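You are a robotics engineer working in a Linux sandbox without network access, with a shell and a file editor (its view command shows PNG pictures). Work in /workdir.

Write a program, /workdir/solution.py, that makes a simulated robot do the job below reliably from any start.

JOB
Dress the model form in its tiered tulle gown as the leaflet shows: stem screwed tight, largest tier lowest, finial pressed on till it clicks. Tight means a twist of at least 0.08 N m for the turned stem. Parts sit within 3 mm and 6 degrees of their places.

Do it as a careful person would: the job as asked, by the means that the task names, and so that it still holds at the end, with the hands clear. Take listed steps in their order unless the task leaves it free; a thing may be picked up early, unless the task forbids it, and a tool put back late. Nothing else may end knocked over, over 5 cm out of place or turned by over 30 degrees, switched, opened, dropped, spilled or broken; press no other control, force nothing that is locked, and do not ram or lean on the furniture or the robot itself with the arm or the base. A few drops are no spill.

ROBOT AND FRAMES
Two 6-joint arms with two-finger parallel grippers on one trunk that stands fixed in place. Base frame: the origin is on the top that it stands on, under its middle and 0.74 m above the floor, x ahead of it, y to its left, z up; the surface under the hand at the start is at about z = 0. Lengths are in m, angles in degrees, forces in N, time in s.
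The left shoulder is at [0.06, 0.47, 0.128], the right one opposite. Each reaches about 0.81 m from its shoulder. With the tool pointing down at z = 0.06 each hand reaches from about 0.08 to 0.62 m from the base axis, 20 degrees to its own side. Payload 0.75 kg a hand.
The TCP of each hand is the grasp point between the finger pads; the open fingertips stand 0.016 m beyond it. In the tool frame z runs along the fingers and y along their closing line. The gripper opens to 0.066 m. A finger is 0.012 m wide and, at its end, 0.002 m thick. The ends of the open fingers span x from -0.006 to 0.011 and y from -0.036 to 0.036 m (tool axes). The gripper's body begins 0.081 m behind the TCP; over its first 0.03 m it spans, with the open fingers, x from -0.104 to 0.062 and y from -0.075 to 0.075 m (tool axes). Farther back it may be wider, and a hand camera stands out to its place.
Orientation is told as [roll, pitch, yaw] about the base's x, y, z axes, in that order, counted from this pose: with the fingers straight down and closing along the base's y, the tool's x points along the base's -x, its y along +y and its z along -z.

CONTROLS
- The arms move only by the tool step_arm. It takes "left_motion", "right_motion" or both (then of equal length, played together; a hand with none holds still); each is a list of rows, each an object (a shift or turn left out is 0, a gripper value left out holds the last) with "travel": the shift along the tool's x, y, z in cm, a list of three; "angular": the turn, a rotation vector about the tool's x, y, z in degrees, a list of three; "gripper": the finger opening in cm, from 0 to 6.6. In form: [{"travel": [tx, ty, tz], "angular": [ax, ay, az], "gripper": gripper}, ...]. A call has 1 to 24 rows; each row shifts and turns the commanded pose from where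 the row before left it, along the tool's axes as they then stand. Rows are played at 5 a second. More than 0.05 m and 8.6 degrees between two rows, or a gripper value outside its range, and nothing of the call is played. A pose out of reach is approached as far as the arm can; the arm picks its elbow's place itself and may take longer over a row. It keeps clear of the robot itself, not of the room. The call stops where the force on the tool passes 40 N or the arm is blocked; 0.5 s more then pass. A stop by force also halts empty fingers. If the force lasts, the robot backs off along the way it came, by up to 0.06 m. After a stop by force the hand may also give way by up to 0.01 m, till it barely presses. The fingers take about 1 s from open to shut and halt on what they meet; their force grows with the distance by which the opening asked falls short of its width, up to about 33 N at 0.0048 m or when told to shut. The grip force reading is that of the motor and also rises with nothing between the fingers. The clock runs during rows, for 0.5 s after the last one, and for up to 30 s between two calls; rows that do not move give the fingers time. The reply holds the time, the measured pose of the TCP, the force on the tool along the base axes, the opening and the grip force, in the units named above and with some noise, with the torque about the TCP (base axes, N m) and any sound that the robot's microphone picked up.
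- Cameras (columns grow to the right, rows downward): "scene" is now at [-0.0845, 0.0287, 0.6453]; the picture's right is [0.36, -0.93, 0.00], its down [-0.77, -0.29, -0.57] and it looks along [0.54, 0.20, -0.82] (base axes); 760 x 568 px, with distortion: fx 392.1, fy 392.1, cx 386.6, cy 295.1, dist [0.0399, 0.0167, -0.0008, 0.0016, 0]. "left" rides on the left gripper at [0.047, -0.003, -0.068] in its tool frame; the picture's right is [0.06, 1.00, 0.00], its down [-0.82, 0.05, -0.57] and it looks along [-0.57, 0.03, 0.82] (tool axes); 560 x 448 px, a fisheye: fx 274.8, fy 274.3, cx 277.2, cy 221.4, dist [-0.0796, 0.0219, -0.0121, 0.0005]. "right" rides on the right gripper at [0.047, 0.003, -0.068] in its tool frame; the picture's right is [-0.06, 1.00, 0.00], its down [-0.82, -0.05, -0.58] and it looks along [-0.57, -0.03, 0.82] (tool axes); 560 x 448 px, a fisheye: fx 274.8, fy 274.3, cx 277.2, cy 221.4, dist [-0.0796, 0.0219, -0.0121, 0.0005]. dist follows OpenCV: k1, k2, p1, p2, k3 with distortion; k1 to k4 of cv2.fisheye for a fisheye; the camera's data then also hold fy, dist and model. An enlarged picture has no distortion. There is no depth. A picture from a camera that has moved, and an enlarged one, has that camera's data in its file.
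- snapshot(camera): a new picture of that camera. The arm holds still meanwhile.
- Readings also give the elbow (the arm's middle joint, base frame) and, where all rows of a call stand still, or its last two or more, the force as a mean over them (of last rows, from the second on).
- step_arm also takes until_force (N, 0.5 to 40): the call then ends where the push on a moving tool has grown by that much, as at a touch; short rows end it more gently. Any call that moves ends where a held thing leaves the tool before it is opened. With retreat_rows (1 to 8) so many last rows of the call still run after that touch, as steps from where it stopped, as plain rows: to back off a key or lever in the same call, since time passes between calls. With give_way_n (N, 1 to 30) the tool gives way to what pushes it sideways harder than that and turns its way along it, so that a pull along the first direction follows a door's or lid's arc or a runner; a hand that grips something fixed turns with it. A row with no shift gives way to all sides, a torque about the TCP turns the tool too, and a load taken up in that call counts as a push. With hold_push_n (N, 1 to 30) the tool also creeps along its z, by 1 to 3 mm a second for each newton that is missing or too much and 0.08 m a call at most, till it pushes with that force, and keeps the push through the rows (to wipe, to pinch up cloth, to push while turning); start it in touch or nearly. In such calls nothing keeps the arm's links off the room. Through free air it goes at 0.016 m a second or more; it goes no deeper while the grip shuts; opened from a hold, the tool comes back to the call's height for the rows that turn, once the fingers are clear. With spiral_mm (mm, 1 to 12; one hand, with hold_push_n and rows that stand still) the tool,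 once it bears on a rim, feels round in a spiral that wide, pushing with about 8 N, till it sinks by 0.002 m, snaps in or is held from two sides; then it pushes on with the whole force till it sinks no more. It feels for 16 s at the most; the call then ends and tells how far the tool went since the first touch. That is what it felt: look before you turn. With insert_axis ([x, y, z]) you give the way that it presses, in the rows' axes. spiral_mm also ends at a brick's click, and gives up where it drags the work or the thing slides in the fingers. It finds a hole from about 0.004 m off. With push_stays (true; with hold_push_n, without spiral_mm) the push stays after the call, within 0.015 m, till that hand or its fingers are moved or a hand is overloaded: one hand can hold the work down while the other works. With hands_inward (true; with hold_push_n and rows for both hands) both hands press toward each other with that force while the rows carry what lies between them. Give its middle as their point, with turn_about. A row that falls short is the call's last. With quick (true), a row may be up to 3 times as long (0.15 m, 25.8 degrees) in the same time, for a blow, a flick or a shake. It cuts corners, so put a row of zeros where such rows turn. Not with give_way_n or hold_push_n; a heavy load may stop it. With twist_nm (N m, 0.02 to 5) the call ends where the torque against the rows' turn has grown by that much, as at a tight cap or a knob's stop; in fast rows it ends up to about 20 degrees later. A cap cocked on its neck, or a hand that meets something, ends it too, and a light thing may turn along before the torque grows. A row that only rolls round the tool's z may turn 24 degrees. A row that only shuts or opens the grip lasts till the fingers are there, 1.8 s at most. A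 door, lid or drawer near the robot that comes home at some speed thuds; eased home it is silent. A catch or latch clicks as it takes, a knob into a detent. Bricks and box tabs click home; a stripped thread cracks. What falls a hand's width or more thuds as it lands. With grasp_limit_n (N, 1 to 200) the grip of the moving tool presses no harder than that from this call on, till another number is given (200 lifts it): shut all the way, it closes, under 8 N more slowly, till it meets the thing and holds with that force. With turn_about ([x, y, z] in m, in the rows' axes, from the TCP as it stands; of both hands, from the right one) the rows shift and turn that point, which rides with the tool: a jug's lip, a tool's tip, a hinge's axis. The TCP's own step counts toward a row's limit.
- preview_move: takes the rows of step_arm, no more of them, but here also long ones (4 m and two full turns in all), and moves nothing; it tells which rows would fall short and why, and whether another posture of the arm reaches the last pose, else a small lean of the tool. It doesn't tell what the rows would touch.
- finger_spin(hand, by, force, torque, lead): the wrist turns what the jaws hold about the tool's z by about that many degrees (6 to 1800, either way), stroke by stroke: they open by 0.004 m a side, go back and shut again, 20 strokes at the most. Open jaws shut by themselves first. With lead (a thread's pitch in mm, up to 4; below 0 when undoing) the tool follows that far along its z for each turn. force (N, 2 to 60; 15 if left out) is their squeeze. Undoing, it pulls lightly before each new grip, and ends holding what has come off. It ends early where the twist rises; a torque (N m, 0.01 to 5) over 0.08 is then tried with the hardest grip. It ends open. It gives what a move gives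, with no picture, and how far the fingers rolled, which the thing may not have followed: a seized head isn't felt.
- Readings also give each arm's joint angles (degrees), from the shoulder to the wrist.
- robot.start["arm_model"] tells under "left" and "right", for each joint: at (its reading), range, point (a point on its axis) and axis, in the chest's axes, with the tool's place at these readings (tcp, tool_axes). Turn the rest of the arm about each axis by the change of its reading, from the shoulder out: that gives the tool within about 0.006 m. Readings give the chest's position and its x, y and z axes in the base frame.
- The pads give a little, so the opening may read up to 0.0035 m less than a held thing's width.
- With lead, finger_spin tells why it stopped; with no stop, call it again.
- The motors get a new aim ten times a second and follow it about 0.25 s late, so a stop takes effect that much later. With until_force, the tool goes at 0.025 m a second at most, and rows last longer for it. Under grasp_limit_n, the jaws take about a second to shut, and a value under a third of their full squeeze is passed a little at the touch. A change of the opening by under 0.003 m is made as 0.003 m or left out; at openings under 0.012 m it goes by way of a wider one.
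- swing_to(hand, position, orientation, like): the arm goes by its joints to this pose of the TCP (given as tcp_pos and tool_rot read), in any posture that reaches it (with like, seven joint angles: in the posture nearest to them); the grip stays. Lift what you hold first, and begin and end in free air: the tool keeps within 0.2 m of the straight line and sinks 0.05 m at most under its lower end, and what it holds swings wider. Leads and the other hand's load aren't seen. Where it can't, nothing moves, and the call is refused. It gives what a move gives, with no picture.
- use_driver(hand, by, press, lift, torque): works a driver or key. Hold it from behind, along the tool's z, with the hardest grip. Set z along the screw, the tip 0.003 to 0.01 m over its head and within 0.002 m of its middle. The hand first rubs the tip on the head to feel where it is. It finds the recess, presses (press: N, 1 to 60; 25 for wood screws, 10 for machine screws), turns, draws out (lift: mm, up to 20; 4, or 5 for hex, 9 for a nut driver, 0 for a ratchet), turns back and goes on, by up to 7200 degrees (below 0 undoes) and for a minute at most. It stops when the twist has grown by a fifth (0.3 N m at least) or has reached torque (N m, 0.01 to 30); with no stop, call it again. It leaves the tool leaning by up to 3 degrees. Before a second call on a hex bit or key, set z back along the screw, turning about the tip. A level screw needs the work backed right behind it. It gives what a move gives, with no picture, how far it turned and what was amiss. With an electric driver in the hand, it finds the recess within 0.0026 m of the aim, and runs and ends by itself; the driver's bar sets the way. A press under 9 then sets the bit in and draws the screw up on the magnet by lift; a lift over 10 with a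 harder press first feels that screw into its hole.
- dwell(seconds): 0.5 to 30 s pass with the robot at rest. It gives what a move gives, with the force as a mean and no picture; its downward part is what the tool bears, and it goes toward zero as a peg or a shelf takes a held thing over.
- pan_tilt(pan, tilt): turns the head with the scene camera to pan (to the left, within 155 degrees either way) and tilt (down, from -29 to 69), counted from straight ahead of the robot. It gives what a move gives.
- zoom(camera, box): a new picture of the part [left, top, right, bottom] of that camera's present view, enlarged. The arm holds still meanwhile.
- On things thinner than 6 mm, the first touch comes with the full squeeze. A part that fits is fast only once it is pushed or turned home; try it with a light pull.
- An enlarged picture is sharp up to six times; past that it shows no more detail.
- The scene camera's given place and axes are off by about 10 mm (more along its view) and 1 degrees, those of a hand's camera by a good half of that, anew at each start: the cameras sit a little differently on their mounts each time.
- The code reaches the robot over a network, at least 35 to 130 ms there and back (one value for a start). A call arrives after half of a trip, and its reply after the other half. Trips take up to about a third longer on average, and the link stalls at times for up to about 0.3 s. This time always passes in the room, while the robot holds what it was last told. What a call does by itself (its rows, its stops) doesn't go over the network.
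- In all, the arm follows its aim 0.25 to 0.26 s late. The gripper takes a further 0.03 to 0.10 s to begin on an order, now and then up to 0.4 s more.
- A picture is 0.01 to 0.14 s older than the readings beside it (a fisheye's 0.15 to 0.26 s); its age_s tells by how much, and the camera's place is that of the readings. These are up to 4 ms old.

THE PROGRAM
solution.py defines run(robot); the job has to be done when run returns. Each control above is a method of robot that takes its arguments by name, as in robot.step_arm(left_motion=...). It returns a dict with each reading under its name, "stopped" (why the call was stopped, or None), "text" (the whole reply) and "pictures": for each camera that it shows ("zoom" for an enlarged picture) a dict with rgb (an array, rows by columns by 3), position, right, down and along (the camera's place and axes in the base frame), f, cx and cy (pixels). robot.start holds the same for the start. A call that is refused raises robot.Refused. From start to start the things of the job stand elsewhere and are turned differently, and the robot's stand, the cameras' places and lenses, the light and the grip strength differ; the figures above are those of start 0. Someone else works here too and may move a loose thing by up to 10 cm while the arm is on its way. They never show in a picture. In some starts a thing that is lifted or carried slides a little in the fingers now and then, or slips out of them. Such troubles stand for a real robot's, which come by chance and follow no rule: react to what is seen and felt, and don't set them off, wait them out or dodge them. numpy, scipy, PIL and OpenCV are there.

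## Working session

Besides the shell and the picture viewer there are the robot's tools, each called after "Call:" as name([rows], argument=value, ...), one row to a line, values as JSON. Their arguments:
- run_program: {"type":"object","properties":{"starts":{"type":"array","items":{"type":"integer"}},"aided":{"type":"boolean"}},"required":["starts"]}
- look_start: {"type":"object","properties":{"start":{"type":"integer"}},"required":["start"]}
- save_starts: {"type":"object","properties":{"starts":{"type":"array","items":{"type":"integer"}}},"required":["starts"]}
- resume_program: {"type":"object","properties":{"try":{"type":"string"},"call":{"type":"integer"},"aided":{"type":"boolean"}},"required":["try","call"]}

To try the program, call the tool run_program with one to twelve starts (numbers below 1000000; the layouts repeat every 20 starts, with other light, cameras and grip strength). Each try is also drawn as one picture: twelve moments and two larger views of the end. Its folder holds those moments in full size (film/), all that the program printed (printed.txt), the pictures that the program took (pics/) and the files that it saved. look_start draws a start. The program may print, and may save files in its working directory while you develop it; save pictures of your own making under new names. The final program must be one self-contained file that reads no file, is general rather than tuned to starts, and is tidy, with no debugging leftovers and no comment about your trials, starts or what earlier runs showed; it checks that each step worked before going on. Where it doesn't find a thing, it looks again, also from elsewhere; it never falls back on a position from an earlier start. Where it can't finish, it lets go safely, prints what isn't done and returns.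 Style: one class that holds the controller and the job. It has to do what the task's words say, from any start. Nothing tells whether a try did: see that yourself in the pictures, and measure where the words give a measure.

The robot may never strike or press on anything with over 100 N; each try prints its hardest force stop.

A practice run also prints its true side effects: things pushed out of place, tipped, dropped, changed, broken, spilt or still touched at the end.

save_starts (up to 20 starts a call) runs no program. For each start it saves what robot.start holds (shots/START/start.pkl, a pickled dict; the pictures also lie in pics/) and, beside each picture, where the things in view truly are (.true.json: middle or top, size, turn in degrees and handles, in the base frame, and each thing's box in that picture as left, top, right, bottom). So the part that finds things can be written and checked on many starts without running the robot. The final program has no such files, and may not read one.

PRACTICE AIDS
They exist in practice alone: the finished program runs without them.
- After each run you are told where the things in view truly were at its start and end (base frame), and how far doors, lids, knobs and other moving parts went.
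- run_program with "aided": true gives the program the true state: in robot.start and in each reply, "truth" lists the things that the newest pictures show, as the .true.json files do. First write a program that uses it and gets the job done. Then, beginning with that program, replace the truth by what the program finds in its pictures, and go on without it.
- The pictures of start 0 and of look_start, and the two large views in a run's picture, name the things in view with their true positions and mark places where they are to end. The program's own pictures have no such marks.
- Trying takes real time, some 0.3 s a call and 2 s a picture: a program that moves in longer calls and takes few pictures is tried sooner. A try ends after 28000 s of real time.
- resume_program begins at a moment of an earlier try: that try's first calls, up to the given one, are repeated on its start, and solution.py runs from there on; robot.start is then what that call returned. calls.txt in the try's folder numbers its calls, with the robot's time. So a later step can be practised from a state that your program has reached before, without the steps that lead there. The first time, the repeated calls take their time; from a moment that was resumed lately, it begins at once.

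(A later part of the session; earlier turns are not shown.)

```bash
cd /workdir && ls -la . dev dev/src && wc -l dev/src/* && cat dev/src/a_head.py dev/src/b_geom.py
```

```text
.:
total 96
drwxr-xr-x  8 agent agent  4096 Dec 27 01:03 .
drwxr-xr-x 22 root  root   4096 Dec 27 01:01 ..
drwxr-xr-x  4 agent agent  4096 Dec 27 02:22 dev
drwxr-xr-x  2 agent agent  4096 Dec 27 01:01 pics
drwxr-xr-x 47 agent agent  4096 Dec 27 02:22 runs
drwxr-xr-x 25 agent agent  4096 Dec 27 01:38 shots
-rw-r--r--  1 agent agent 63427 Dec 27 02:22 solution.py
drwxr-xr-x  3 agent agent  4096 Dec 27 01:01 start0
drwxr-xr-x  2 agent agent  4096 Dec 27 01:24 view

dev:
total 326108
drwxr-xr-x 4 agent agent      4096 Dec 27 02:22 .
drwxr-xr-x 8 agent agent      4096 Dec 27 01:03 ..
drwxr-xr-x 2 agent agent      4096 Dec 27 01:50 __pycache__
-rwxr-xr-x 1 agent agent       284 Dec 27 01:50 build.sh
-rw-r--r-- 1 agent agent       885 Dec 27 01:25 dims.json
-rw-r--r-- 1 agent agent      1060 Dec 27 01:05 e1.py
-rw-r--r-- 1 agent agent      1386 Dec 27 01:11 e2.py
-rw-r--r-- 1 agent agent      2394 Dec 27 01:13 e3.py
-rw-r--r-- 1 agent agent      2705 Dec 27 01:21 e4.py
-rw-r--r-- 1 agent agent       692 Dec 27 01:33 e5.py
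-rw-r--r-- 1 agent agent       647 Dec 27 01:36 e6.py
-rw-r--r-- 1 agent agent       383 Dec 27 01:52 fm.py
-rw-r--r-- 1 agent agent      1754 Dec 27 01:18 grid.py
-rw-r--r-- 1 agent agent      8806 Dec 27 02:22 harness.py
-rw-r--r-- 1 agent agent 332923756 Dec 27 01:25 items.pkl
-rw-r--r-- 1 agent agent      2208 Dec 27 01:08 kin.py
-rw-r--r-- 1 agent agent       794 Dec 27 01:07 kin0.py
-rwxr-xr-x 1 agent agent       199 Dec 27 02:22 lg.sh
-rw-r--r-- 1 agent agent      4793 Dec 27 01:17 lib0.py
-rw-r--r-- 1 agent agent       890 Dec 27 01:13 logmont.py
-rw-r--r-- 1 agent agent       615 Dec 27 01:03 mont.py
-rw-r--r-- 1 agent agent    829984 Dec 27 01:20 res5.pkl
drwxr-xr-x 2 agent agent      4096 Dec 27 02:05 src
-rw-r--r-- 1 agent agent      1052 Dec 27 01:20 t1.py
-rw-r--r-- 1 agent agent      1934 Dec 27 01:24 t2.py
-rw-r--r-- 1 agent agent      2534 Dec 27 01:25 t3.py
-rw-r--r-- 1 agent agent      3461 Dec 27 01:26 t4.py
-rw-r--r-- 1 agent agent      3976 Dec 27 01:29 t5.py
-rw-r--r-- 1 agent agent      1068 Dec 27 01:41 t6.py
-rw-r--r-- 1 agent agent      1064 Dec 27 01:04 tab.py
-rw-r--r-- 1 agent agent     10887 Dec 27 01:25 vis.py
-rw-r--r-- 1 agent agent       544 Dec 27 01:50 x1.py
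-rw-r--r-- 1 agent agent       546 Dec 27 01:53 x2.py
-rw-r--r-- 1 agent agent       888 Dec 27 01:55 x3.py
-rw-r--r-- 1 agent agent      1376 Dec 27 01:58 x4.py
-rw-r--r-- 1 agent agent      1258 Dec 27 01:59 x5.py
-rw-r--r-- 1 agent agent       997 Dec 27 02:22 x6.py
-rw-r--r-- 1 agent agent       684 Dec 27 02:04 x7.py
-rw-r--r-- 1 agent agent      1439 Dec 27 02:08 x8.py
-rw-r--r-- 1 agent agent      1166 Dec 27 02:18 x9.py

dev/src:
total 72
drwxr-xr-x 2 agent agent  4096 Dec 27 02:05 .
drwxr-xr-x 4 agent agent  4096 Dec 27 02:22 ..
-rw-r--r-- 1 agent agent  6188 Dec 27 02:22 a_head.py
-rw-r--r-- 1 agent agent  5518 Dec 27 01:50 b_geom.py
-rw-r--r-- 1 agent agent  9564 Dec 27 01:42 c_vision.py
-rw-r--r-- 1 agent agent 21116 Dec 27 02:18 e_ctrl.py
-rw-r--r-- 1 agent agent 11238 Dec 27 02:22 g_job.py
  119 dev/src/a_head.py
  131 dev/src/b_geom.py
  181 dev/src/c_vision.py
  386 dev/src/e_ctrl.py
  205 dev/src/g_job.py
 1022 total
"""Dresses the model form in its tiered tulle gown.

The head camera finds the parts, the hand cameras measure them by fitting their outlines, and the
same measurements calibrate both arms. Lengths are in m and angles in radians, except in the table
of parts, which is in mm.
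"""
from types import SimpleNamespace as Record

import cv2
import numpy as np
from scipy.spatial import ConvexHull
from scipy.spatial.transform import Rotation

DEG = np.pi / 180
UP = np.array([0.0, 0.0, 1.0])

# ---------------------------------------------------------------------------------- the robot
SHOULDER = {'left': np.array([0.06, 0.47, 0.128]), 'right': np.array([0.06, -0.47, 0.128])}
UPPER_ARM = np.array([0.05955, 0.0, 0.3])
FOREARM = 0.3
HAND = 0.2
PINCH = 0.015  # the fingers taper, so they hold this far beyond the TCP
WIDE_OPEN = 0.066
GRIP_FORCE = 22
LEAD = np.array([0.6, 6, 1.5, 0.6, 0.6, 0.6])  # how fast a command runs ahead to take up friction
TOOL_DOWN = np.diag([-1.0, 1.0, -1.0])
JOINT_LOW = np.array([-150, -95, 34, -165, 12, -168]) * DEG
JOINT_HIGH = np.array([150, 66, 174, 165, 122, 168]) * DEG
PARKED = {'left': np.array([8, -25, 105, 0, 100, 0]) * DEG,
          'right': np.array([-3, -20, 105, 0, 95, 0]) * DEG}
LEANS = np.array([-38, -30, -20, -10, 0, 10, 20, 30, 40, 52])
SLANTS = np.unique([LEANS - 90, LEANS, LEANS + 90]) * DEG  # of the fingers against a part's axis
# Upright cylinders (x, y, radius, top) around the head's pole and the bases of the arms.
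BODY = [(0.0, 0.0, 0.055, 0.8)] + [(x, y, radius, top) for x, y, _ in SHOULDER.values()
                                   for radius, top in ((0.11, 0.02), (0.075, 0.17))]
# How far off the robot may be. A hand: six joint zeros, then shift and turn of the arm's base
# and of the camera on its mount. The left base defines the frame that everything is kept in.
DOUBT = {
    'left': np.r_[0, .3, .3, 4, 3, 3, 0, 0, .7, .2, .2, 0, 6, 6, 6, .4, .4, .4],
    'right': np.r_[2, .3, .3, 4, 3, 3, 10, 10, .7, .2, .2, 0, 6, 6, 6, .4, .4, .4],
    'scene': np.r_[np.zeros(12), 15, 15, 20, 1.5, 1.5, 1.5]}
DOUBT_UNITS = np.repeat([DEG, DEG, 0.001, DEG, 0.001, DEG], 3)


# ---------------------------------------------------------------------------------- the parts
def peg(z):
    return [(6, z, 'rs'), (6, z + 10, 'rs'), (4, z + 12, 'r'), (0, z + 12, '')]


def tier(label, radius, top):
    drop = top - 16
    return Record(
        label=label, pivot=top - 2, ball=26, rings=[(16.33, top - 15.2)],
        profile=[(0, 0, ''), (radius, 0, ''), (15.92, drop, 's'), (15.92, top - 0.8, 'rs'),
                 (15.14, top, 'r')] + peg(top),
        hull=[(radius, 0.35 * drop), (0.87 * radius, 0.62 * drop), (0.66 * radius, 0.84 * drop),
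              (0.42 * radius, drop), (16, top + 12)],
        grip=top - 9, width=32, seat=top - 22, rests=top, tip=top + 12)


# Heights count from a part's bottom.
# profile: (radius, height, marks) from the bottom up; 'r' marks a rim that shows as an edge and
#   's' a side, up to the next row, that shows in silhouette. rings: thin bright lines.
# pivot, ball: height of the point that tells its position, and radius of a close look round it.
# hull: (radius, top) of cylinders that enclose it. grip, width: where it is held.
# seat: where it bears on the part below. rests: where the next part bears on it.
# tip: the top of the peg that the next part slides over.
SHAPES = {
    'foot': Record(
        label='foot', pivot=16, ball=62, rings=[(47.0, 15.7)],
        profile=[(0, 0, ''), (53.9, 0, 'rs'), (53.9, 10, 'rs'), (48.1, 16, ''), (3.5, 20, 's'),
                 (3.5, 31.8, 'rs'), (2.9, 32.4, 'r'), (0, 32.4, '')],
        hull=[(54, 20), (4, 33)], grip=25, width=7, seat=0, rests=20, tip=32.5),
    'stem': Record(
        label='turned stem', pivot=26, ball=33, rings=[],
        profile=[(0, 8, ''), (4.05, 8, ''), (4.05, 0, 'r'), (12.75, 0, 'rs'), (13.6, 1.1, 'rs'),
                 (13.6, 12.1, 'rs'), (11.9, 15.4, 'rs'), (13.6, 18, 'rs'), (13.6, 38.9, 'rs'),
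                 (12.75, 40, 'r')] + peg(40),
        hull=[(14, 52)], grip=26, width=27, seat=0, rests=40, tip=52),
    'cage': Record(
        label='hoop cage', pivot=60, ball=26, rings=[],
        profile=[(0, 42, ''), (16.1, 42, 's'), (16.1, 63.2, 'rs'), (15.3, 64, 'r')] + peg(64),
        hull=[(56, 18), (48, 32), (34, 46), (16, 76)], grip=55, width=32, seat=40, rests=64, tip=76),
    'largest': tier('largest tier', 80, 100),
    'large': tier('large tier', 75, 80),
    'medium': tier('medium tier', 64, 67),
    'small': tier('small tier', 51, 53),
    'sash': Record(
        label='satin sash', pivot=14, ball=26, rings=[(17.1, 0.9), (17.1, 14.7)],
        profile=[(0, 0, ''), (17.05, 0, 's'), (17.05, 15, 's'), (16.05, 16, 'r')] + peg(16),
        hull=[(17, 28)], grip=8, width=34, seat=0, rests=16, tip=28),
    'bodice': Record(
        label='bodice', pivot=66, ball=22, rings=[],
        profile=[(0, 52, ''), (12, 52, 's'), (12, 52.9, 'r'), (7.5, 52.9, 'rs'), (7.5, 71, 'rs'),
                 (6.25, 72.1, 'r'), (2.93, 72.1, 'rs'), (2.93, 79.05, 'rs'), (2, 80, 'r'),
                 (0, 80, '')],
        hull=[(26, 50), (8, 80)], grip=60, width=15, seat=0, rests=53, tip=72),
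    'ruff': Record(
        label='neck ruff', pivot=7, ball=22, rings=[],
        profile=[(7.88, 0, 'rs'), (27, 0, ''), (12.05, 3.5, 'rs'), (12.05, 11, 'r'),
                 (7.88, 11, 'r'), (7.88, 0, '')],
        hull=[(29, 4), (12, 11)], grip=7.5, width=24, seat=0, rests=11, tip=19),
    'choker': Record(
        label='pearl choker', pivot=4, ball=20, rings=[],
        profile=[(7.9, 0, 'rs'), (11.6, 0, ''), (11.6, 5, ''), (9.65, 8.1, 'r'), (7.9, 8.1, 'r'),
                 (7.9, 0, '')],
        hull=[(12, 8)], grip=3.5, width=23, seat=0, rests=8, tip=16),
    'finial': Record(
        label='finial', pivot=13, ball=21, rings=[],
        profile=[(0, 8, ''), (3.17, 8, ''), (3.17, 0, 'r'), (10, 0, 'rs'), (10, 12.7, 'rs'),
                 (5.8, 15, 'rs'), (5, 16.9, 'rs'), (7.66, 21.1, 'rs'), (4.7, 26, 'r'), (0, 26, '')],
        hull=[(10, 26)], grip=8, width=20, seat=0, rests=26, tip=26)}
ORDER = list(SHAPES)


class Setback(Exception):
    """A step did not work out."""


# ---------------------------------------------------------------------------------- geometry
def length(vectors):
    return np.linalg.norm(vectors, axis=-1)


def unit(vectors):
    return vectors / np.maximum(length(vectors)[..., None], 1e-15)


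def spin(vectors):
    return Rotation.from_rotvec(vectors).as_matrix()


def euler(order, *angles):
    return Rotation.from_euler(order, np.stack(np.broadcast_arrays(*angles), -1)).as_matrix()


def apply(rotations, vectors):
    return np.einsum('...ij,...j->...i', rotations, vectors)


def undo(rotations, vectors):
    return np.einsum('...ji,...j->...i', rotations, vectors)


def angle_between(a, b):
    return np.arctan2(length(np.cross(a, b)), np.sum(a * b, -1))


def align(a, b):
    """The least rotation that turns direction a into b."""
    about = unit(np.cross(a, b) + np.cross(a, [1e-8, 2e-8, 3e-8]))
    return spin(about * angle_between(a, b)[..., None])


def tool_axes(heading, lean):
    """Fingers down with the camera facing along heading, then leant to point that way."""
    return euler('ZY', heading, -np.asarray(lean)) @ TOOL_DOWN


def arm_chain(joints):
    """TCP, tool axes, wrist and elbow, told from the shoulder."""
    turn, lift, bend, twist, pitch, roll = np.moveaxis(joints, -1, 0)
    elbow = euler('ZY', turn, lift) @ UPPER_ARM
    forearm = euler('ZY', turn, lift + bend)
    wrist = elbow + FOREARM * forearm[..., 2]
    axes = forearm @ euler('ZYZ', twist, pitch, roll)
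    return wrist + HAND * axes[..., 2], axes, wrist, elbow


def arm_joints(tcp, axes):
    """The inverse of arm_chain. Out of reach, the arm is stretched toward the pose."""
    wrist = tcp - HAND * axes[..., 2]
    upper, span = length(UPPER_ARM), length(wrist)
    kink = np.arctan2(UPPER_ARM[0], UPPER_ARM[2])
    at_shoulder = np.clip((upper ** 2 + span ** 2 - FOREARM ** 2) / (2 * upper * span), -1, 1)
    at_elbow = np.clip((upper ** 2 + FOREARM ** 2 - span ** 2) / (2 * upper * FOREARM), -1, 1)
    turn = np.arctan2(wrist[..., 1], wrist[..., 0])
    lift = np.arctan2(length(wrist[..., :2]), wrist[..., 2]) - np.arccos(at_shoulder) - kink
    bend = np.pi - np.arccos(at_elbow) + kink
    rest = np.swapaxes(euler('ZY', turn, lift + bend), -1, -2) @ axes
    return np.stack([turn, lift, bend, np.arctan2(rest[..., 1, 2], rest[..., 0, 2]),
                     np.arccos(np.clip(rest[..., 2, 2], -1, 1)),
                     np.arctan2(rest[..., 2, 1], -rest[..., 2, 0])], -1)


def joint_room(joints):
    """The least angle by which a joint stays within its range; below 0 if one doesn't."""
    room = np.minimum(joints - JOINT_LOW, JOINT_HIGH - joints).min(-1)
    # With the long side of the gripper toward the forearm, the wrist folds less far.
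    folded = np.where(abs(joints[..., 5]) > 90 * DEG, 110 * DEG - joints[..., 4], np.inf)
    return np.minimum(room, folded)


def posture_cost(joints):
    """How awkward postures are: a joint near its limit, or the wrist turned far."""
    cramped = np.maximum(1 - joint_room(joints) / (15 * DEG), 0)
    return 2 * cramped ** 2 + 0.15 * joints[..., 5] ** 2 + 0.3 * joints[..., 3] ** 2


def pose_steps(path):
    """The shifts and turns (degrees) along a path of joint angles, each in the tool's axes."""
    tcp, axes, _, _ = arm_chain(path)
    turns = Rotation.from_matrix(np.swapaxes(axes[:-1], 1, 2) @ axes[1:])
    return undo(axes[:-1], np.diff(tcp, axis=0)), turns.as_rotvec(degrees=True)


def hand_points(opening):
    """Points on the fingers, the camera and the body of a gripper, in tool axes."""
    points = [(x, side * (opening / 2 + y), z) for side in (-1, 1)
              for z, half, thick in ((0.016, 0.005, 0.003), (-0.005, 0.01, 0.012),
                                     (-0.03, 0.014, 0.022), (-0.055, 0.018, 0.03))
              for x in (-half, half) for y in (0, thick)]
    points += [(x, y, -0.066) for x in (0.035, 0.056) for y in (-0.015, 0.015)]
    points += [(x, y, z) for x in np.linspace(-0.104, 0.062, 7)
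               for y in np.linspace(-0.075, 0.075, 6) for z in (-0.081, -0.125)
               if z > -0.1 or abs(y) > 0.07 or not -0.1 < x < 0.06]
    points += [(x, y, -0.17) for x in (-0.04, 0.04) for y in (-0.04, 0.04)]
    return np.array(points)


def on_axis(shape, pivot, axis, height):
    """The point of a part's axis at a height (mm) over its bottom."""
    return pivot + axis * (height - shape.pivot) / 1000


def hull_points(shape, pivot, axis):
    """Points around a part."""
    round_about = np.arange(10) * np.pi / 5
    levels = [(shape.hull[0][0], 0)] + shape.hull
    points = [(r * np.cos(a), r * np.sin(a), z) for r, z in levels for a in round_about]
    return on_axis(shape, pivot, axis, 0) + np.array(points) @ align(UP, axis).T / 1000


def hull_cylinders(shape, pivot, axis):
    """Upright cylinders (x, y, radius, top) that enclose a part."""
    if axis[2] > 0.95:
        return [(*pivot[:2], r / 1000, on_axis(shape, pivot, UP, z)[2]) for r, z in shape.hull]
    levels = [(shape.hull[0][0], 0)] + shape.hull
    balls = [(on_axis(shape, pivot, axis, z), r / 1000) for r, z in levels]
    return [(*middle[:2], r, middle[2] + r) for middle, r in balls]


def gap(points, cylinders):
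    """The distance of each point from the nearest cylinder; below 0 inside one."""
    x, y, radius, top = np.array(cylinders, 'f4').T
    points = points.astype('f4')[..., None]
    beside = np.hypot(points[..., 0, :] - x, points[..., 1, :] - y) - radius
    return np.maximum(beside, points[..., 2, :] - top).min(-1)
```

```bash
cd /workdir && cat dev/src/c_vision.py
```

```text
# ---------------------------------------------------------------------------------- outlines
def camera_axes(picture):
    return np.array([picture['right'], picture['down'], picture['along']]).T


def lens_pixel(picture, point):
    """Where a point, given in the camera's axes, lies in a picture that isn't enlarged."""
    k = picture['dist']
    off = length(point[:2]) + 1e-9
    if picture['model'] == 'fisheye':
        t = np.arctan2(off, point[2])
        radius = t * (1 + k[0] * t ** 2 + k[1] * t ** 4 + k[2] * t ** 6 + k[3] * t ** 8)
    else:
        t = off / max(point[2], 1e-3)
        radius = t * (1 + k[0] * t ** 2 + k[1] * t ** 4)
    return point[:2] / off * radius * picture['f'] + [picture['cx'], picture['cy']]


def pixels(view, points):
    return points[..., :2] / points[..., 2:] * view.f + view.centre


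def visible(shape, points, eye):
    """Which points of a turned part no band of its profile hides from the eye (part's axes)."""
    r, z = np.array([row[:2] for row in shape.profile], float).T
    rise = np.where(abs(np.diff(z)) < 1e-3, 1e-3, np.diff(z))
    slope = np.diff(r) / rise
    ray = unit(eye - points)
    radius, growth = r[:-1] + slope * (points[:, 2:] - z[:-1]), slope * ray[:, 2:]
    a = np.sum(ray[:, :2] ** 2, 1, keepdims=True) - growth ** 2
    b = np.sum(points[:, :2] * ray[:, :2], 1, keepdims=True) - radius * growth
    c = np.sum(points[:, :2] ** 2, 1, keepdims=True) - radius ** 2
    square = b * b - a * c
    hidden = np.zeros(len(points), bool)
    for sign in (1, -1):
        far = (sign * np.sqrt(np.maximum(square, 0)) - b) / np.where(abs(a) < 1e-12, 1e-12, a)
        share = (points[:, 2:] + far * ray[:, 2:] - z[:-1]) / rise
        hidden |= ((square > 0) & (far > 0.4) & (share >= 0) & (share <= 1)).any(1)
    return ~hidden


def outline(shape, eye, step):
    """Rows (point, tangent, is a ring) along the lines that a part shows, in its own axes (mm)."""
    lines = []
    circles = [(r, z, 0) for r, z, marks in shape.profile if 'r' in marks]
    for r, z, ring in circles + [(r, z, 1) for r, z in shape.rings]:
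        count = int(np.clip(2 * np.pi * r / step, 12, 90))
        a = (np.arange(count) + 0.5) * 2 * np.pi / count
        lines.append(np.broadcast_arrays(r * np.cos(a), r * np.sin(a), z,
                                         -np.sin(a), np.cos(a), 0, ring))
    for (r1, z1, marks), (r2, z2, _) in zip(shape.profile, shape.profile[1:]):
        if 's' not in marks or z1 == z2:
            continue
        cos = (r1 + (r2 - r1) / (z2 - z1) * (eye[2] - z1)) / eye[0]
        if abs(cos) < 1:
            count = max(1, int(np.hypot(r2 - r1, z2 - z1) / step))
            share = (np.arange(count) + 0.5) / count
            r, z = r1 + (r2 - r1) * share, z1 + (z2 - z1) * share
            for sin in np.sqrt(1 - cos ** 2) * np.array([1, -1]):
                lines.append(np.broadcast_arrays(r * cos, r * sin, z, (r2 - r1) * cos,
                                                 (r2 - r1) * sin, z2 - z1, 0))
    rows = np.hstack(lines).T
    return rows[visible(shape, rows[:, :3], eye)]


def trace(view, shape, pivot, axis, spacing):
    """The outline in a view: points (camera's axes), pixels, normals and which are rings."""
    base = pivot - axis * shape.pivot / 1000
    across = unit(base @ axis * axis - base + 1e-9)
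    axes = np.c_[across, np.cross(axis, across), axis]
    rows = outline(shape, -base @ axes * 1000, max(spacing * pivot[2] * 1000 / view.f, 0.6))
    points = base + rows[:, :3] @ axes.T / 1000
    at = pixels(view, points)
    along = unit(pixels(view, points + unit(rows[:, 3:6]) @ axes.T * 1e-5) - at)
    keep = (at > 3).all(1) & (at < view.size - 4).all(1) & (points[:, 2] > 0.01)
    return points[keep], at[keep], (along[:, ::-1] * [1, -1])[keep], rows[keep, 6] > 0


def edges_across(view, at, normals, rings, reach, blur, line_width):
    """Offsets along each normal at which an edge (or a bright line) lies, and their strengths."""
    if blur not in view.blurred:
        view.blurred[blur] = cv2.GaussianBlur(view.tone, (0, 0), blur)
    step = blur / 1.5
    k, count = max(1, round(line_width / step)), int(reach / step)
    offsets = np.arange(-count - k, count + k + 1) * step
    tone = 0
    for aside in (-2, 0, 2):
        start = at + aside * normals[:, ::-1] * [-1, 1]
        spots = (start[:, None] + offsets[:, None] * normals[:, None]).astype('f4')
        tone = tone + cv2.remap(view.blurred[blur], spots, None, cv2.INTER_LINEAR,
                                borderMode=cv2.BORDER_REPLICATE) / 3
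    end = len(offsets) - k
    edge = length(tone[:, k + 1:end + 1] - tone[:, k - 1:end - 1]) * 1.875
    grey = tone.mean(2)
    left, right = grey[:, k:-k] - grey[:, :-2 * k], grey[:, k:-k] - grey[:, 2 * k:]
    line = np.where(np.minimum(left, right) > 0, 0.85 * (left + right), 0)
    strength = np.where(rings[:, None], line, edge)
    a, b, c = strength[:, :-2], strength[:, 1:-1], strength[:, 2:]
    peak = (b > a) & (b >= c) & (b > 0.035)
    exact = offsets[k + 1:-k - 1] + step * 0.5 * (a - c) / np.minimum(a - 2 * b + c, -1e-9)
    return np.where(peak, exact, 0), np.where(peak, b / (b + 0.15), 0)


def slide_outline(view, shape, pivot, axes, reach, scales=(1,)):
    """Slides outlines over a view; gives (score, pivot, axis) of the best places, best first."""
    shrink = min(1, pivot[2] / view.f / 0.0005)
    small = cv2.resize(view.tone, None, fx=shrink, fy=shrink, interpolation=cv2.INTER_AREA)
    small = cv2.GaussianBlur(small, (0, 0), 0.8)
    dx, dy = cv2.Sobel(small, cv2.CV_32F, 1, 0) / 8, cv2.Sobel(small, cv2.CV_32F, 0, 1) / 8
    xx, yy, xy = (dx * dx).sum(2), (dy * dy).sum(2), (dx * dy).sum(2)
    field = cv2.GaussianBlur(np.dstack([xx - yy, 2 * xy]) / (xx + yy + 4e-4)[..., None], (0, 0), 1)
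    n = int(reach / pivot[2] * view.f * shrink) + 1
    field = np.pad(field, ((n, n + 1), (n, n + 1), (0, 0)))
    found = []
    for axis in axes:
        for scale in scales:
            _, at, normals, _ = trace(view, shape, pivot * scale, axis, 2 / shrink)
            if len(at) < 10:
                continue
            nx, ny = normals.T.astype('f4')
            cells = np.round((at + 0.5) * shrink - 0.5).astype(int)
            score = sum(field[y:y + 2 * n + 1, x:x + 2 * n + 1] @ weight for (x, y), weight
                        in zip(cells, np.c_[nx * nx - ny * ny, 2 * nx * ny])) / len(at)
            for _ in range(2):
                y, x = np.unravel_index(score.argmax(), score.shape)
                shift = np.array([x - n, y - n, 0]) / shrink * pivot[2] / view.f
                found.append((score[y, x], (pivot + shift) * scale, axis))
                score[max(0, y - 4):y + 5, max(0, x - 4):x + 5] = -1
    return sorted(found, key=lambda place: -place[0])


def fit_outline(view, shape, pivot, axis, tilt_doubt):
    """Draws an outline onto the edges near it. Gives its pose in the camera's axes, how well the
    edges back it (power) and how firmly they fix it (information), or None."""
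    first_pivot, first_axis = pivot, axis
    prior = np.repeat([0.01, tilt_doubt], 3) ** -2.0
    mm = view.f / pivot[2] / 1000
    widths = [mm * 0.7 ** k for k in range(12) if mm * 0.7 ** k > 0.7] + [0.7, 0.7]
    for width in widths:
        points, at, normals, rings = trace(view, shape, pivot, axis, 6)
        if len(points) < 12:
            return None
        offsets, strengths = edges_across(view, at, normals, rings, 3 * width + 2,
                                          1 + (width > 4.5), max(0.7 * mm, 2))
        pull = np.c_[normals, -np.sum(normals * points[:, :2], 1) / points[:, 2]]
        pull *= view.f / points[:, 2:]
        slopes = np.c_[pull, np.cross(points - pivot, pull)]
        back = np.r_[first_pivot - pivot, np.cross(axis, first_axis)]
        step = np.zeros(6)
        for _ in range(3):
            votes = strengths * np.exp(-0.5 * ((offsets - (slopes @ step)[:, None]) / width) ** 2)
            total = votes.sum(1)
            weighted = slopes.T * total / (total + 0.1) / max(width, 1) ** 2 / 4
            information = weighted @ slopes
            aims = (votes * offsets).sum(1) / (total + 1e-9)
            step = np.linalg.solve(information + np.diag(prior), weighted @ aims + prior * back)
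        pivot, axis = pivot + step[:3], spin(step[3:]) @ axis
    near = abs(offsets - (slopes @ step)[:, None]) < max(1, 0.12 * mm)
    return Record(pivot=pivot, axis=axis, power=(strengths * near).max(1).mean(),
                  information=information)


def best_fit(view, shape, pivot, axes, reach, tilt_doubt):
    """Seeks a part within reach of a place, with its axis near one of axes (camera's axes)."""
    scales = (0.92, 1, 1.08) if reach > 0.012 and len(axes) == 1 else (1,)
    places = slide_outline(view, shape, pivot, axes, reach, scales)[:3 + len(axes) // 8]
    fits = [fit_outline(view, shape, at, axis, tilt_doubt) for _, at, axis in places]
    return max(filter(None, fits), key=lambda fit: fit.power, default=None)


def fit_weights(fit):
    """Two directions across the fitted axis, and the matrix that turns a miss of the pivot and
    a tilt about these directions into standard deviations."""
    across = align(UP, fit.axis)[:, :2]
    pick = np.block([[np.eye(3), np.zeros((3, 3))], [np.zeros((2, 3)), across.T]])
    spread = pick @ np.linalg.inv(fit.information + np.eye(6)) @ pick.T
    spread += np.diag([3e-4, 3e-4, 3e-4, 0.005, 0.005]) ** 2
    spread[:3, :3] += np.outer(fit.pivot, fit.pivot) * 0.004 ** 2
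    return across, np.linalg.cholesky(np.linalg.inv(spread)).T
```

```bash
cd /workdir && cat dev/src/e_ctrl.py
```

```text
class Dresser:
    """The controller of both arms and the job that it does."""

    def __init__(self, robot):
        self.robot = robot
        self.arms = {side: Record(side=side, sag=np.zeros(6), load=None, calibrated=False)
                     for side in SHOULDER}
        self.read(robot.start)
        self.lenses = dict(robot.start['pictures'])
        for side, arm in self.arms.items():
            arm.aim = arm.joints
            tcp, axes, _, _ = arm_chain(arm.joints)
            arm.camera_place = undo(axes, self.lenses[side]['position'] - SHOULDER[side] - tcp)
            arm.camera_axes = axes.T @ camera_axes(self.lenses[side])
        self.errors = {camera: np.zeros(18) for camera in DOUBT}
        self.sightings, self.marks, self.tower, self.area = [], [], [], None
        self.parts = {name: Record(name=name, shape=shape, pivot=None, axis=UP, mark=None, fit=None)
                      for name, shape in SHAPES.items()}

    # ------------------------------------------------------------------------------ readings
    def read(self, reply):
        for side, arm in self.arms.items():
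            axes = euler('xyz', *np.radians(reply[side + '_tool_rot'])) @ TOOL_DOWN
            arm.joints = arm_joints(reply[side + '_tcp_pos'] - SHOULDER[side], axes)
            arm.width = reply[side + '_grip_width']
        return reply

    def tool_pose(self, side, joints=None, errors=None):
        """Where a tool truly is at these readings, or now."""
        joints = self.arms[side].joints if joints is None else joints
        errors = self.errors[side] if errors is None else errors
        tcp, axes, _, _ = arm_chain(joints + errors[:6])
        tilt = spin(errors[9:12])
        return SHOULDER[side] + errors[6:9] + apply(tilt, tcp), tilt @ axes

    def joints_for(self, side, tcp, axes):
        """The readings at which a tool truly has this pose."""
        errors = self.errors[side]
        tilt = spin(errors[9:12])
        from_shoulder = undo(tilt, tcp - SHOULDER[side] - errors[6:9])
        return arm_joints(from_shoulder, tilt.T @ axes) - errors[:6]

    def camera_reading(self, camera, picture):
        """Six numbers that tell where the robot takes a camera to be."""
        place, axes = np.array(picture['position']), camera_axes(picture)
        if camera == 'scene':
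            return np.r_[place, Rotation.from_matrix(axes).as_rotvec()]
        arm = self.arms[camera]
        tool = axes @ arm.camera_axes.T
        return arm_joints(place - tool @ arm.camera_place - SHOULDER[camera], tool)

    def camera_pose(self, camera, reading=None, errors=None):
        """Where a camera truly is at a reading, or now."""
        errors = self.errors[camera] if errors is None else errors
        if camera == 'scene':
            if reading is None:
                reading = self.camera_reading(camera, self.lenses[camera])
            place, axes = reading[..., :3], spin(reading[..., 3:])
        else:
            arm = self.arms[camera]
            tcp, tool = self.tool_pose(camera, reading, errors)
            place, axes = tcp + tool @ arm.camera_place, tool @ arm.camera_axes
        return place + axes @ errors[12:15], axes @ spin(errors[15:])

    # ------------------------------------------------------------------------------ calibration
    def misfit(self, camera, seen, errors, marks):
        """By how many standard deviations a camera's sightings miss their upright landmarks."""
        place, axes = self.camera_pose(camera, seen.reading, errors)
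        miss = undo(axes, marks - place) - seen.pivot
        tilt = undo(seen.across, np.cross(seen.axis, axes[:, 2]))
        return apply(seen.weights, np.c_[miss, tilt])

    def calibrate(self):
        """Finds the robot's errors and the landmarks' places that best explain all sightings."""
        first_mark = 18 * len(DOUBT)
        doubt = np.concatenate([DOUBT[camera] * DOUBT_UNITS + 1e-7 for camera in DOUBT]
                               + [[1, 1, mark.doubt] for mark in self.marks])
        state = np.concatenate(list(self.errors.values()) + [mark.place for mark in self.marks])
        expected = np.r_[np.zeros(first_mark), state[first_mark:]]
        expected[first_mark + 2::3] = [mark.height for mark in self.marks]
        groups = []
        for index, camera in enumerate(DOUBT):
            fits = [vars(fit) for fit in self.sightings if fit.camera == camera]
            if fits:
                keys = ('reading', 'pivot', 'axis', 'across', 'weights', 'mark')
                seen = Record(**{key: np.array([fit[key] for fit in fits]) for key in keys})
                own = np.tile(18 * index + np.arange(18), (len(fits), 1))
                columns = np.c_[own, first_mark + 3 * seen.mark[:, None] + [0, 1, 2]]
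                groups.append((camera, seen, columns))
        for tolerance in (1e5, 1e3, 100, 15, 15):
            normal, pull = np.diag(doubt ** -2.0), (expected - state) / doubt ** 2
            for camera, seen, columns in groups:
                nudged = state[columns] + np.vstack([np.zeros(21), 1e-6 * np.eye(21)])[:, None]
                misses = np.array([self.misfit(camera, seen, x[0, :18], x[:, 18:]) for x in nudged])
                slopes = np.moveaxis(misses[1:] - misses[0], 0, 1) / 1e-6
                trust = 1 / (1 + np.sum(misses[0] ** 2, 1) / tolerance)
                for at, slope, miss, weight in zip(columns, slopes, misses[0], trust):
                    normal[np.ix_(at, at)] += weight * slope @ slope.T
                    pull[at] -= weight * slope @ miss
            state = state + np.linalg.solve(normal, pull)
        self.errors = dict(zip(DOUBT, state[:first_mark].reshape(-1, 18)))
        for mark, place in zip(self.marks, state[first_mark:].reshape(-1, 3)):
            mark.place = place
        for part in self.parts.values():
            if part.mark is not None:
                part.pivot, part.axis = self.marks[part.mark].place, UP
            elif part.fit is not None:
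                part.pivot, part.axis = self.resting_pose(part.shape, part.fit)

    def seen_pose(self, fit):
        """The pivot and axis of a fitted outline in the base frame."""
        place, axes = self.camera_pose(fit.camera, fit.reading)
        return place + axes @ fit.pivot, axes @ fit.axis

    def resting_pose(self, shape, fit):
        """The same for a part on the table, which tells the head camera its distance."""
        pivot, axis = self.seen_pose(fit)
        if fit.camera != 'scene':
            return pivot, axis
        eye, _ = self.camera_pose(fit.camera, fit.reading)
        lowest = hull_points(shape, pivot, axis)[:, 2].min()
        return pivot + (pivot - eye) * lowest / (eye[2] - pivot[2]), axis

    def note(self, part, fit):
        """Takes over where a part was seen. An upright one also serves as a landmark."""
        pivot, axis = self.seen_pose(fit)
        trusted = all(arm.calibrated for arm in self.arms.values())
        upright = axis[2] > np.cos(15 * DEG)
        if not upright or trusted and length(pivot - part.pivot) > 0.004:
            part.mark = None
        part.fit = fit
        if upright:
            if part.mark is None:
                part.mark = len(self.marks)
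                raised = part in self.tower[1:]
                self.marks.append(Record(place=pivot, doubt=0.01 if raised else 0.0002,
                                         height=pivot[2] if raised else part.shape.pivot / 1000))
            fit.mark = part.mark
            fit.across, fit.weights = fit_weights(fit)
            self.sightings.append(fit)
        self.calibrate()

    # ------------------------------------------------------------------------------ looking
    def view(self, camera, point, radius):
        """An enlarged picture of a ball, or None if that camera doesn't see it."""
        place, axes = self.camera_pose(camera)
        lens, local = self.lenses[camera], undo(axes, point - place)
        size = np.array(lens['rgb'].shape[1::-1])
        middle = lens_pixel(lens, local)
        if local[2] < 0.03 or (middle < 15).any() or (middle > size - 15).any():
            return None
        across = align(UP, unit(local))[:, :2].T * radius
        half = np.max([abs(lens_pixel(lens, local + way) - middle) for way in across], 0)
        half = size * np.clip((half / size).max(), 1 / 12, 0.49)
        middle = np.clip(middle, half, size - half)
        box = np.r_[middle - half, middle + half].astype(int).tolist()
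        picture = self.robot.zoom(camera=camera, box=box)['pictures']['zoom']
        rgb = picture['rgb']
        return Record(camera=camera, reading=self.camera_reading(camera, picture), f=picture['f'],
                      centre=np.array([picture['cx'], picture['cy']]), rgb=rgb, blurred={},
                      size=np.array(rgb.shape[1::-1]), tone=np.log(rgb.astype('f4') + 25))

    def fit_in(self, view, shape, pivot, axes, reach, tilt_doubt):
        """Seeks a part in a view, within reach of a place and with its axis near one of axes."""
        place, turn = self.camera_pose(view.camera, view.reading)
        fit = best_fit(view, shape, undo(turn, pivot - place), undo(turn, np.array(axes)),
                       reach, tilt_doubt)
        if fit:
            fit.camera, fit.reading = view.camera, view.reading
        return fit

    def sight(self, camera, shape, pivot, axis, reach=0.008, tilt_doubt=0.05):
        """Measures a part that should be near a pose. None if it isn't there."""
        for search in [reach] + [0.005] * (reach > 0.025):
            view = self.view(camera, pivot, shape.ball / 1000 + search)
            fit = view and self.fit_in(view, shape, pivot, [axis], search, tilt_doubt)
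            if not fit or fit.power < 0.27:
                return None
            pivot, axis = self.seen_pose(fit)
        return fit if fit.power > 0.33 else None

    # ------------------------------------------------------------------------------ room
    def obstacles(self, but=()):
        """Cylinders around the robot's body and the parts that stand about."""
        held = [arm.load.part for arm in self.arms.values() if arm.load]
        cylinders = list(BODY)
        for part in self.parts.values():
            if part.pivot is not None and part.name not in [other.name for other in [*held, *but]]:
                cylinders += hull_cylinders(part.shape, part.pivot, part.axis)
        return cylinders

    def outside(self, points):
        """How far points lie outside the area that the parts covered at first."""
        sides = self.area.equations
        return (points[..., :2] @ sides[:, :2].T + sides[:, 2]).max(-1)

    def clearance(self, side, joints, points, cylinders):
        """For each posture, how near the arm and these points (tool axes) come to anything.
        Outside the parts' area low things may stand, and behind it tall ones."""
        tcp, axes = self.tool_pose(side, joints)
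        _, _, wrist, elbow = arm_chain(joints)
        hand = tcp[:, None] + np.einsum('nij,pj->npi', axes, points)
        links = [elbow * share for share in (0.5, 0.75)]
        links += [elbow + (wrist - elbow) * share for share in np.linspace(0, 1, 7)]
        links = SHOULDER[side] + np.stack(links, 1)
        x, z = hand[..., 0], hand[..., 2]
        room = [gap(hand, cylinders), np.where(points[:, 2] < -0.02, z, z + 0.02)]
        if self.area:
            room += [np.maximum(0.04 - self.outside(hand), z - 0.055),
                     np.maximum(self.area.max_bound[0] + 0.025 + 0.2 * z - x, z - 0.3)]
        return np.minimum(np.min(room, (0, 2)), gap(links, cylinders).min(1) - 0.04)

    # ------------------------------------------------------------------------------ moving
    def play(self, arm, path, grip=None, rest=0, pace=1.0, **options):
        """Commands a path of joint angles. Gives the last reply; a stop raises a Setback."""
        knots = np.array([arm.aim, *path])
        fine = np.vstack([np.linspace(a, b, 8, endpoint=False) for a, b in zip(knots, knots[1:])]
                         + [knots[-1:]])
        shifts, turns = pose_steps(fine)
        effort = np.r_[0, np.cumsum(np.maximum(length(shifts) / 0.035, length(turns) / 7.5))]
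        stops = np.linspace(0, effort[-1], int(effort[-1] / pace) + 2)
        aims = np.stack([np.interp(stops, effort, joint) for joint in fine.T], 1)
        rows = [{'travel': (100 * shift).tolist(), 'angular': turn.tolist()}
                for shift, turn in zip(*pose_steps(aims))] + [{'travel': [0, 0, 0]}] * rest
        if grip is not None:
            rows[0]['gripper'] = 100 * grip
        for first in range(0, len(rows), 24):
            motion = {arm.side + '_motion': rows[first:first + 24]}
            reply = self.read(self.robot.step_arm(**motion, **options))
            if reply['stopped'] or 'out of reach' in reply['text']:
                arm.aim = arm.joints
                raise Setback(f"the {arm.side} arm stopped: {reply['stopped'] or 'out of reach'}")
        arm.aim = aims[-1]
        return reply

    @staticmethod
    def friction(joints):
        """By how much each joint trails its command when it moves back and when it moves on."""
        tcp, _, wrist, elbow = arm_chain(joints)
        outward = np.array([np.cos(joints[0]), np.sin(joints[0]), 0])
        load = (0.68 * elbow + 0.65 * wrist + 0.32 * tcp) @ outward
        return (np.array([-0.18, -0.1 - 3.2 * load, -0.35, -0.15, -0.22, -0.18]) * DEG,
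                np.array([0.18, 0.45, 0.35, 0.15, 0.22, 0.18]) * DEG)

    def follow(self, arm, path, **options):
        """Moves along a path of joint angles, commanding as far ahead as friction asks for."""
        lag, before, aims = arm.aim - arm.joints - arm.sag, arm.joints, []
        for last, goal in zip([before, *path], path):
            lag = np.clip(lag + LEAD * (goal - last), *self.friction(goal))
            aims.append(goal + arm.sag + lag)
        reply = self.play(arm, aims, **options)
        back, on = self.friction(arm.joints)
        way = path[-1] - (path[-2] if len(path) > 1 else before)
        moved = (abs(arm.joints - before) > 0.15 * DEG) & (abs(way) > 0.1 * DEG)
        lag = arm.aim - arm.joints
        arm.sag = np.where(moved, lag - np.where(way > 0, on, back),
                           np.clip(arm.sag, lag - on, lag - back))
        return reply

    def line(self, arm, tcp, axes):
        """Joint angles along the straight way to a pose."""
        start, start_axes = self.tool_pose(arm.side)
        share = np.linspace(0, 1, int(length(tcp - start) / 0.02) + 2)[1:, None]
        turns = spin(share * Rotation.from_matrix(axes @ start_axes.T).as_rotvec())
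        path = self.joints_for(arm.side, start + share * (tcp - start), turns @ start_axes)
        if joint_room(path).min() < -4 * DEG:
            raise Setback(f'the {arm.side} arm does not reach')
        return path

    def settle(self, arm, tcp, axes, within=0.0006, point=np.zeros(3), tries=7):
        """Brings the tool to a pose, till a point of it (tool axes) is that near to its place."""
        for _ in range(tries):
            now, now_axes = self.tool_pose(arm.side)
            if length((now + now_axes @ point - tcp - axes @ point) * [1, 1, 0.7]) < within:
                break
            self.follow(arm, self.line(arm, tcp, axes), rest=1)

    def shift(self, arm, way, **options):
        tcp, axes = self.tool_pose(arm.side)
        return self.follow(arm, self.line(arm, tcp + way, axes), **options)

    def rise(self, side, joints, level):
        """Joint angles straight up to a level; where the arm runs out, up from the shoulder."""
        tcp, axes = self.tool_pose(side, joints)
        path, straight = [joints], True
        for height in np.arange(0.02, level - tcp[2] + 0.015, 0.02):
            goal = self.joints_for(side, tcp + height * UP, axes)
            straight = straight and joint_room(goal) > -2 * DEG
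            path.append(goal if straight else path[-1] - [0, 0.045, 0, 0, 0, 0])

    def travel(self, arm, goal, **options):
        """Goes to a posture: up as far as needed, across, and down."""
        points = hand_points(max(arm.width, options.get('grip', 0)))
        if arm.load:
            load = arm.load
            points = np.vstack([points, hull_points(load.part.shape, load.pivot, load.axis)])
        cylinders, best = self.obstacles(), None
        wanted = 0.03 if arm.calibrated else 0.06
        for level in np.arange(0.04, 0.47, 0.03):
            up, down = self.rise(arm.side, arm.joints, level), self.rise(arm.side, goal, level)
            count = int(abs(down[-1] - up[-1]).max() / (5 * DEG)) + 8
            across = np.linspace(up[-1], down[-1], count)
            gaps = [self.clearance(arm.side, leg, points, cylinders) for leg in (up, across, down)]
            score = min(gaps[1].min(), *(leg.min() + max(wanted - leg[0], 0) for leg in gaps[::2]))
            if best is None or score > best[0] + 0.002:
                best = score, [*up[1:], *down[::-1]]
            if score > wanted - 0.003:
                break
        if best[0] < 0.005:
            raise Setback(f'the {arm.side} arm finds no free way')
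        self.follow(arm, best[1], rest=2, **options)

    def realign(self, arm):
        """Commands the pose that an arm has, so that its command is known again."""
        tcp, axes, _, _ = arm_chain(arm.joints + arm.sag)
        turn = Rotation.from_matrix(axes @ TOOL_DOWN).as_euler('xyz', degrees=True)
        like = np.degrees(np.insert(arm.joints, 2, 0))
        arm.aim = arm.joints + arm.sag
        self.read(self.robot.swing_to(hand=arm.side, position=(SHOULDER[arm.side] + tcp).tolist(),
                                      orientation=turn.tolist(), like=like.tolist()))

    def park(self, arm):
        if abs(arm.joints - PARKED[arm.side]).max() > 4 * DEG:
            self.travel(arm, PARKED[arm.side])

    def use(self, side):
        """Clears the way for one arm."""
        self.park(self.arms['right' if side == 'left' else 'left'])
        return self.arms[side]

    def viewpoints(self, arm, point, distance):
        """Postures with room to spare from which a hand's camera looks at a point."""
        heading, lean = np.meshgrid(np.arange(24) * 15 * DEG, np.array([-15, 0, 15, 30]) * DEG)
        axes = tool_axes(heading.ravel(), lean.ravel())
        tcp = point - distance * unit(axes[..., 2] - 0.2 * axes[..., 0])
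        joints = self.joints_for(arm.side, tcp, axes)
        joints = joints[joint_room(joints) > 8 * DEG]
        if len(joints) == 0:
            return joints
        room = self.clearance(arm.side, joints, hand_points(WIDE_OPEN), self.obstacles())
        return joints[room > (0.025 if arm.calibrated else 0.05)]

    def in_open_view(self, side, point):
        """Whether a point lies in the half of a hand's picture that the fingers leave free."""
        place, axes = self.camera_pose(side)
        local = undo(axes, point - place)
        return local[1] < -0.05 * local[2] and abs(local[0]) < local[2] < 0.35

    def calibrate_arm(self, arm):
        """Looks at the big parts from postures as different as can be."""
        marks = [part for part in self.parts.values() if part.shape.ball > 25 and part.fit
                 and part.mark is not None and part.name != 'sash']
        options = [(part, joints) for part in marks if part.name != 'foot'
                   for joints in self.viewpoints(arm, part.pivot, 0.1)
                   if abs(joints[5]) < 110 * DEG and abs(joints[3]) < 60 * DEG]
        postures, seen, weights = [], {}, np.array([1.5, 1, 1, 1, 1.5, 0.5])
        for _ in range(10):
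            if not options or len(postures) == 6:
                break
            choices = np.array([joints for _, joints in options])
            merit = -posture_cost(choices)
            if postures:
                merit = length((choices[:, None] - postures) * weights).min(1)
            part, joints = options[merit.argmax()]
            self.travel(arm, joints, grip=WIDE_OPEN)
            near = [other for other in marks if other is part
                    or self.in_open_view(arm.side, other.pivot)]
            for other in sorted(near, key=lambda other: length(other.pivot - part.pivot))[:3]:
                reach = (0.06, 0.045, 0.03, 0.02)[min(len(postures), 3)]
                fit = self.sight(arm.side, other.shape, other.pivot, UP, reach, 0.1)
                if fit:
                    self.note(other, fit)
                    seen[other.name] = other
                if other is part and fit:
                    postures.append(joints)
                elif other is part:
                    options = [option for option in options if option[0] is not part]
        self.park(arm)
        for part in seen.values():
            if not self.sight('scene', part.shape, part.pivot, UP, 0.004):
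                self.sightings = [fit for fit in self.sightings
                                  if fit.camera != arm.side or fit.mark != part.mark]
        self.calibrate()
        arm.calibrated = True
```

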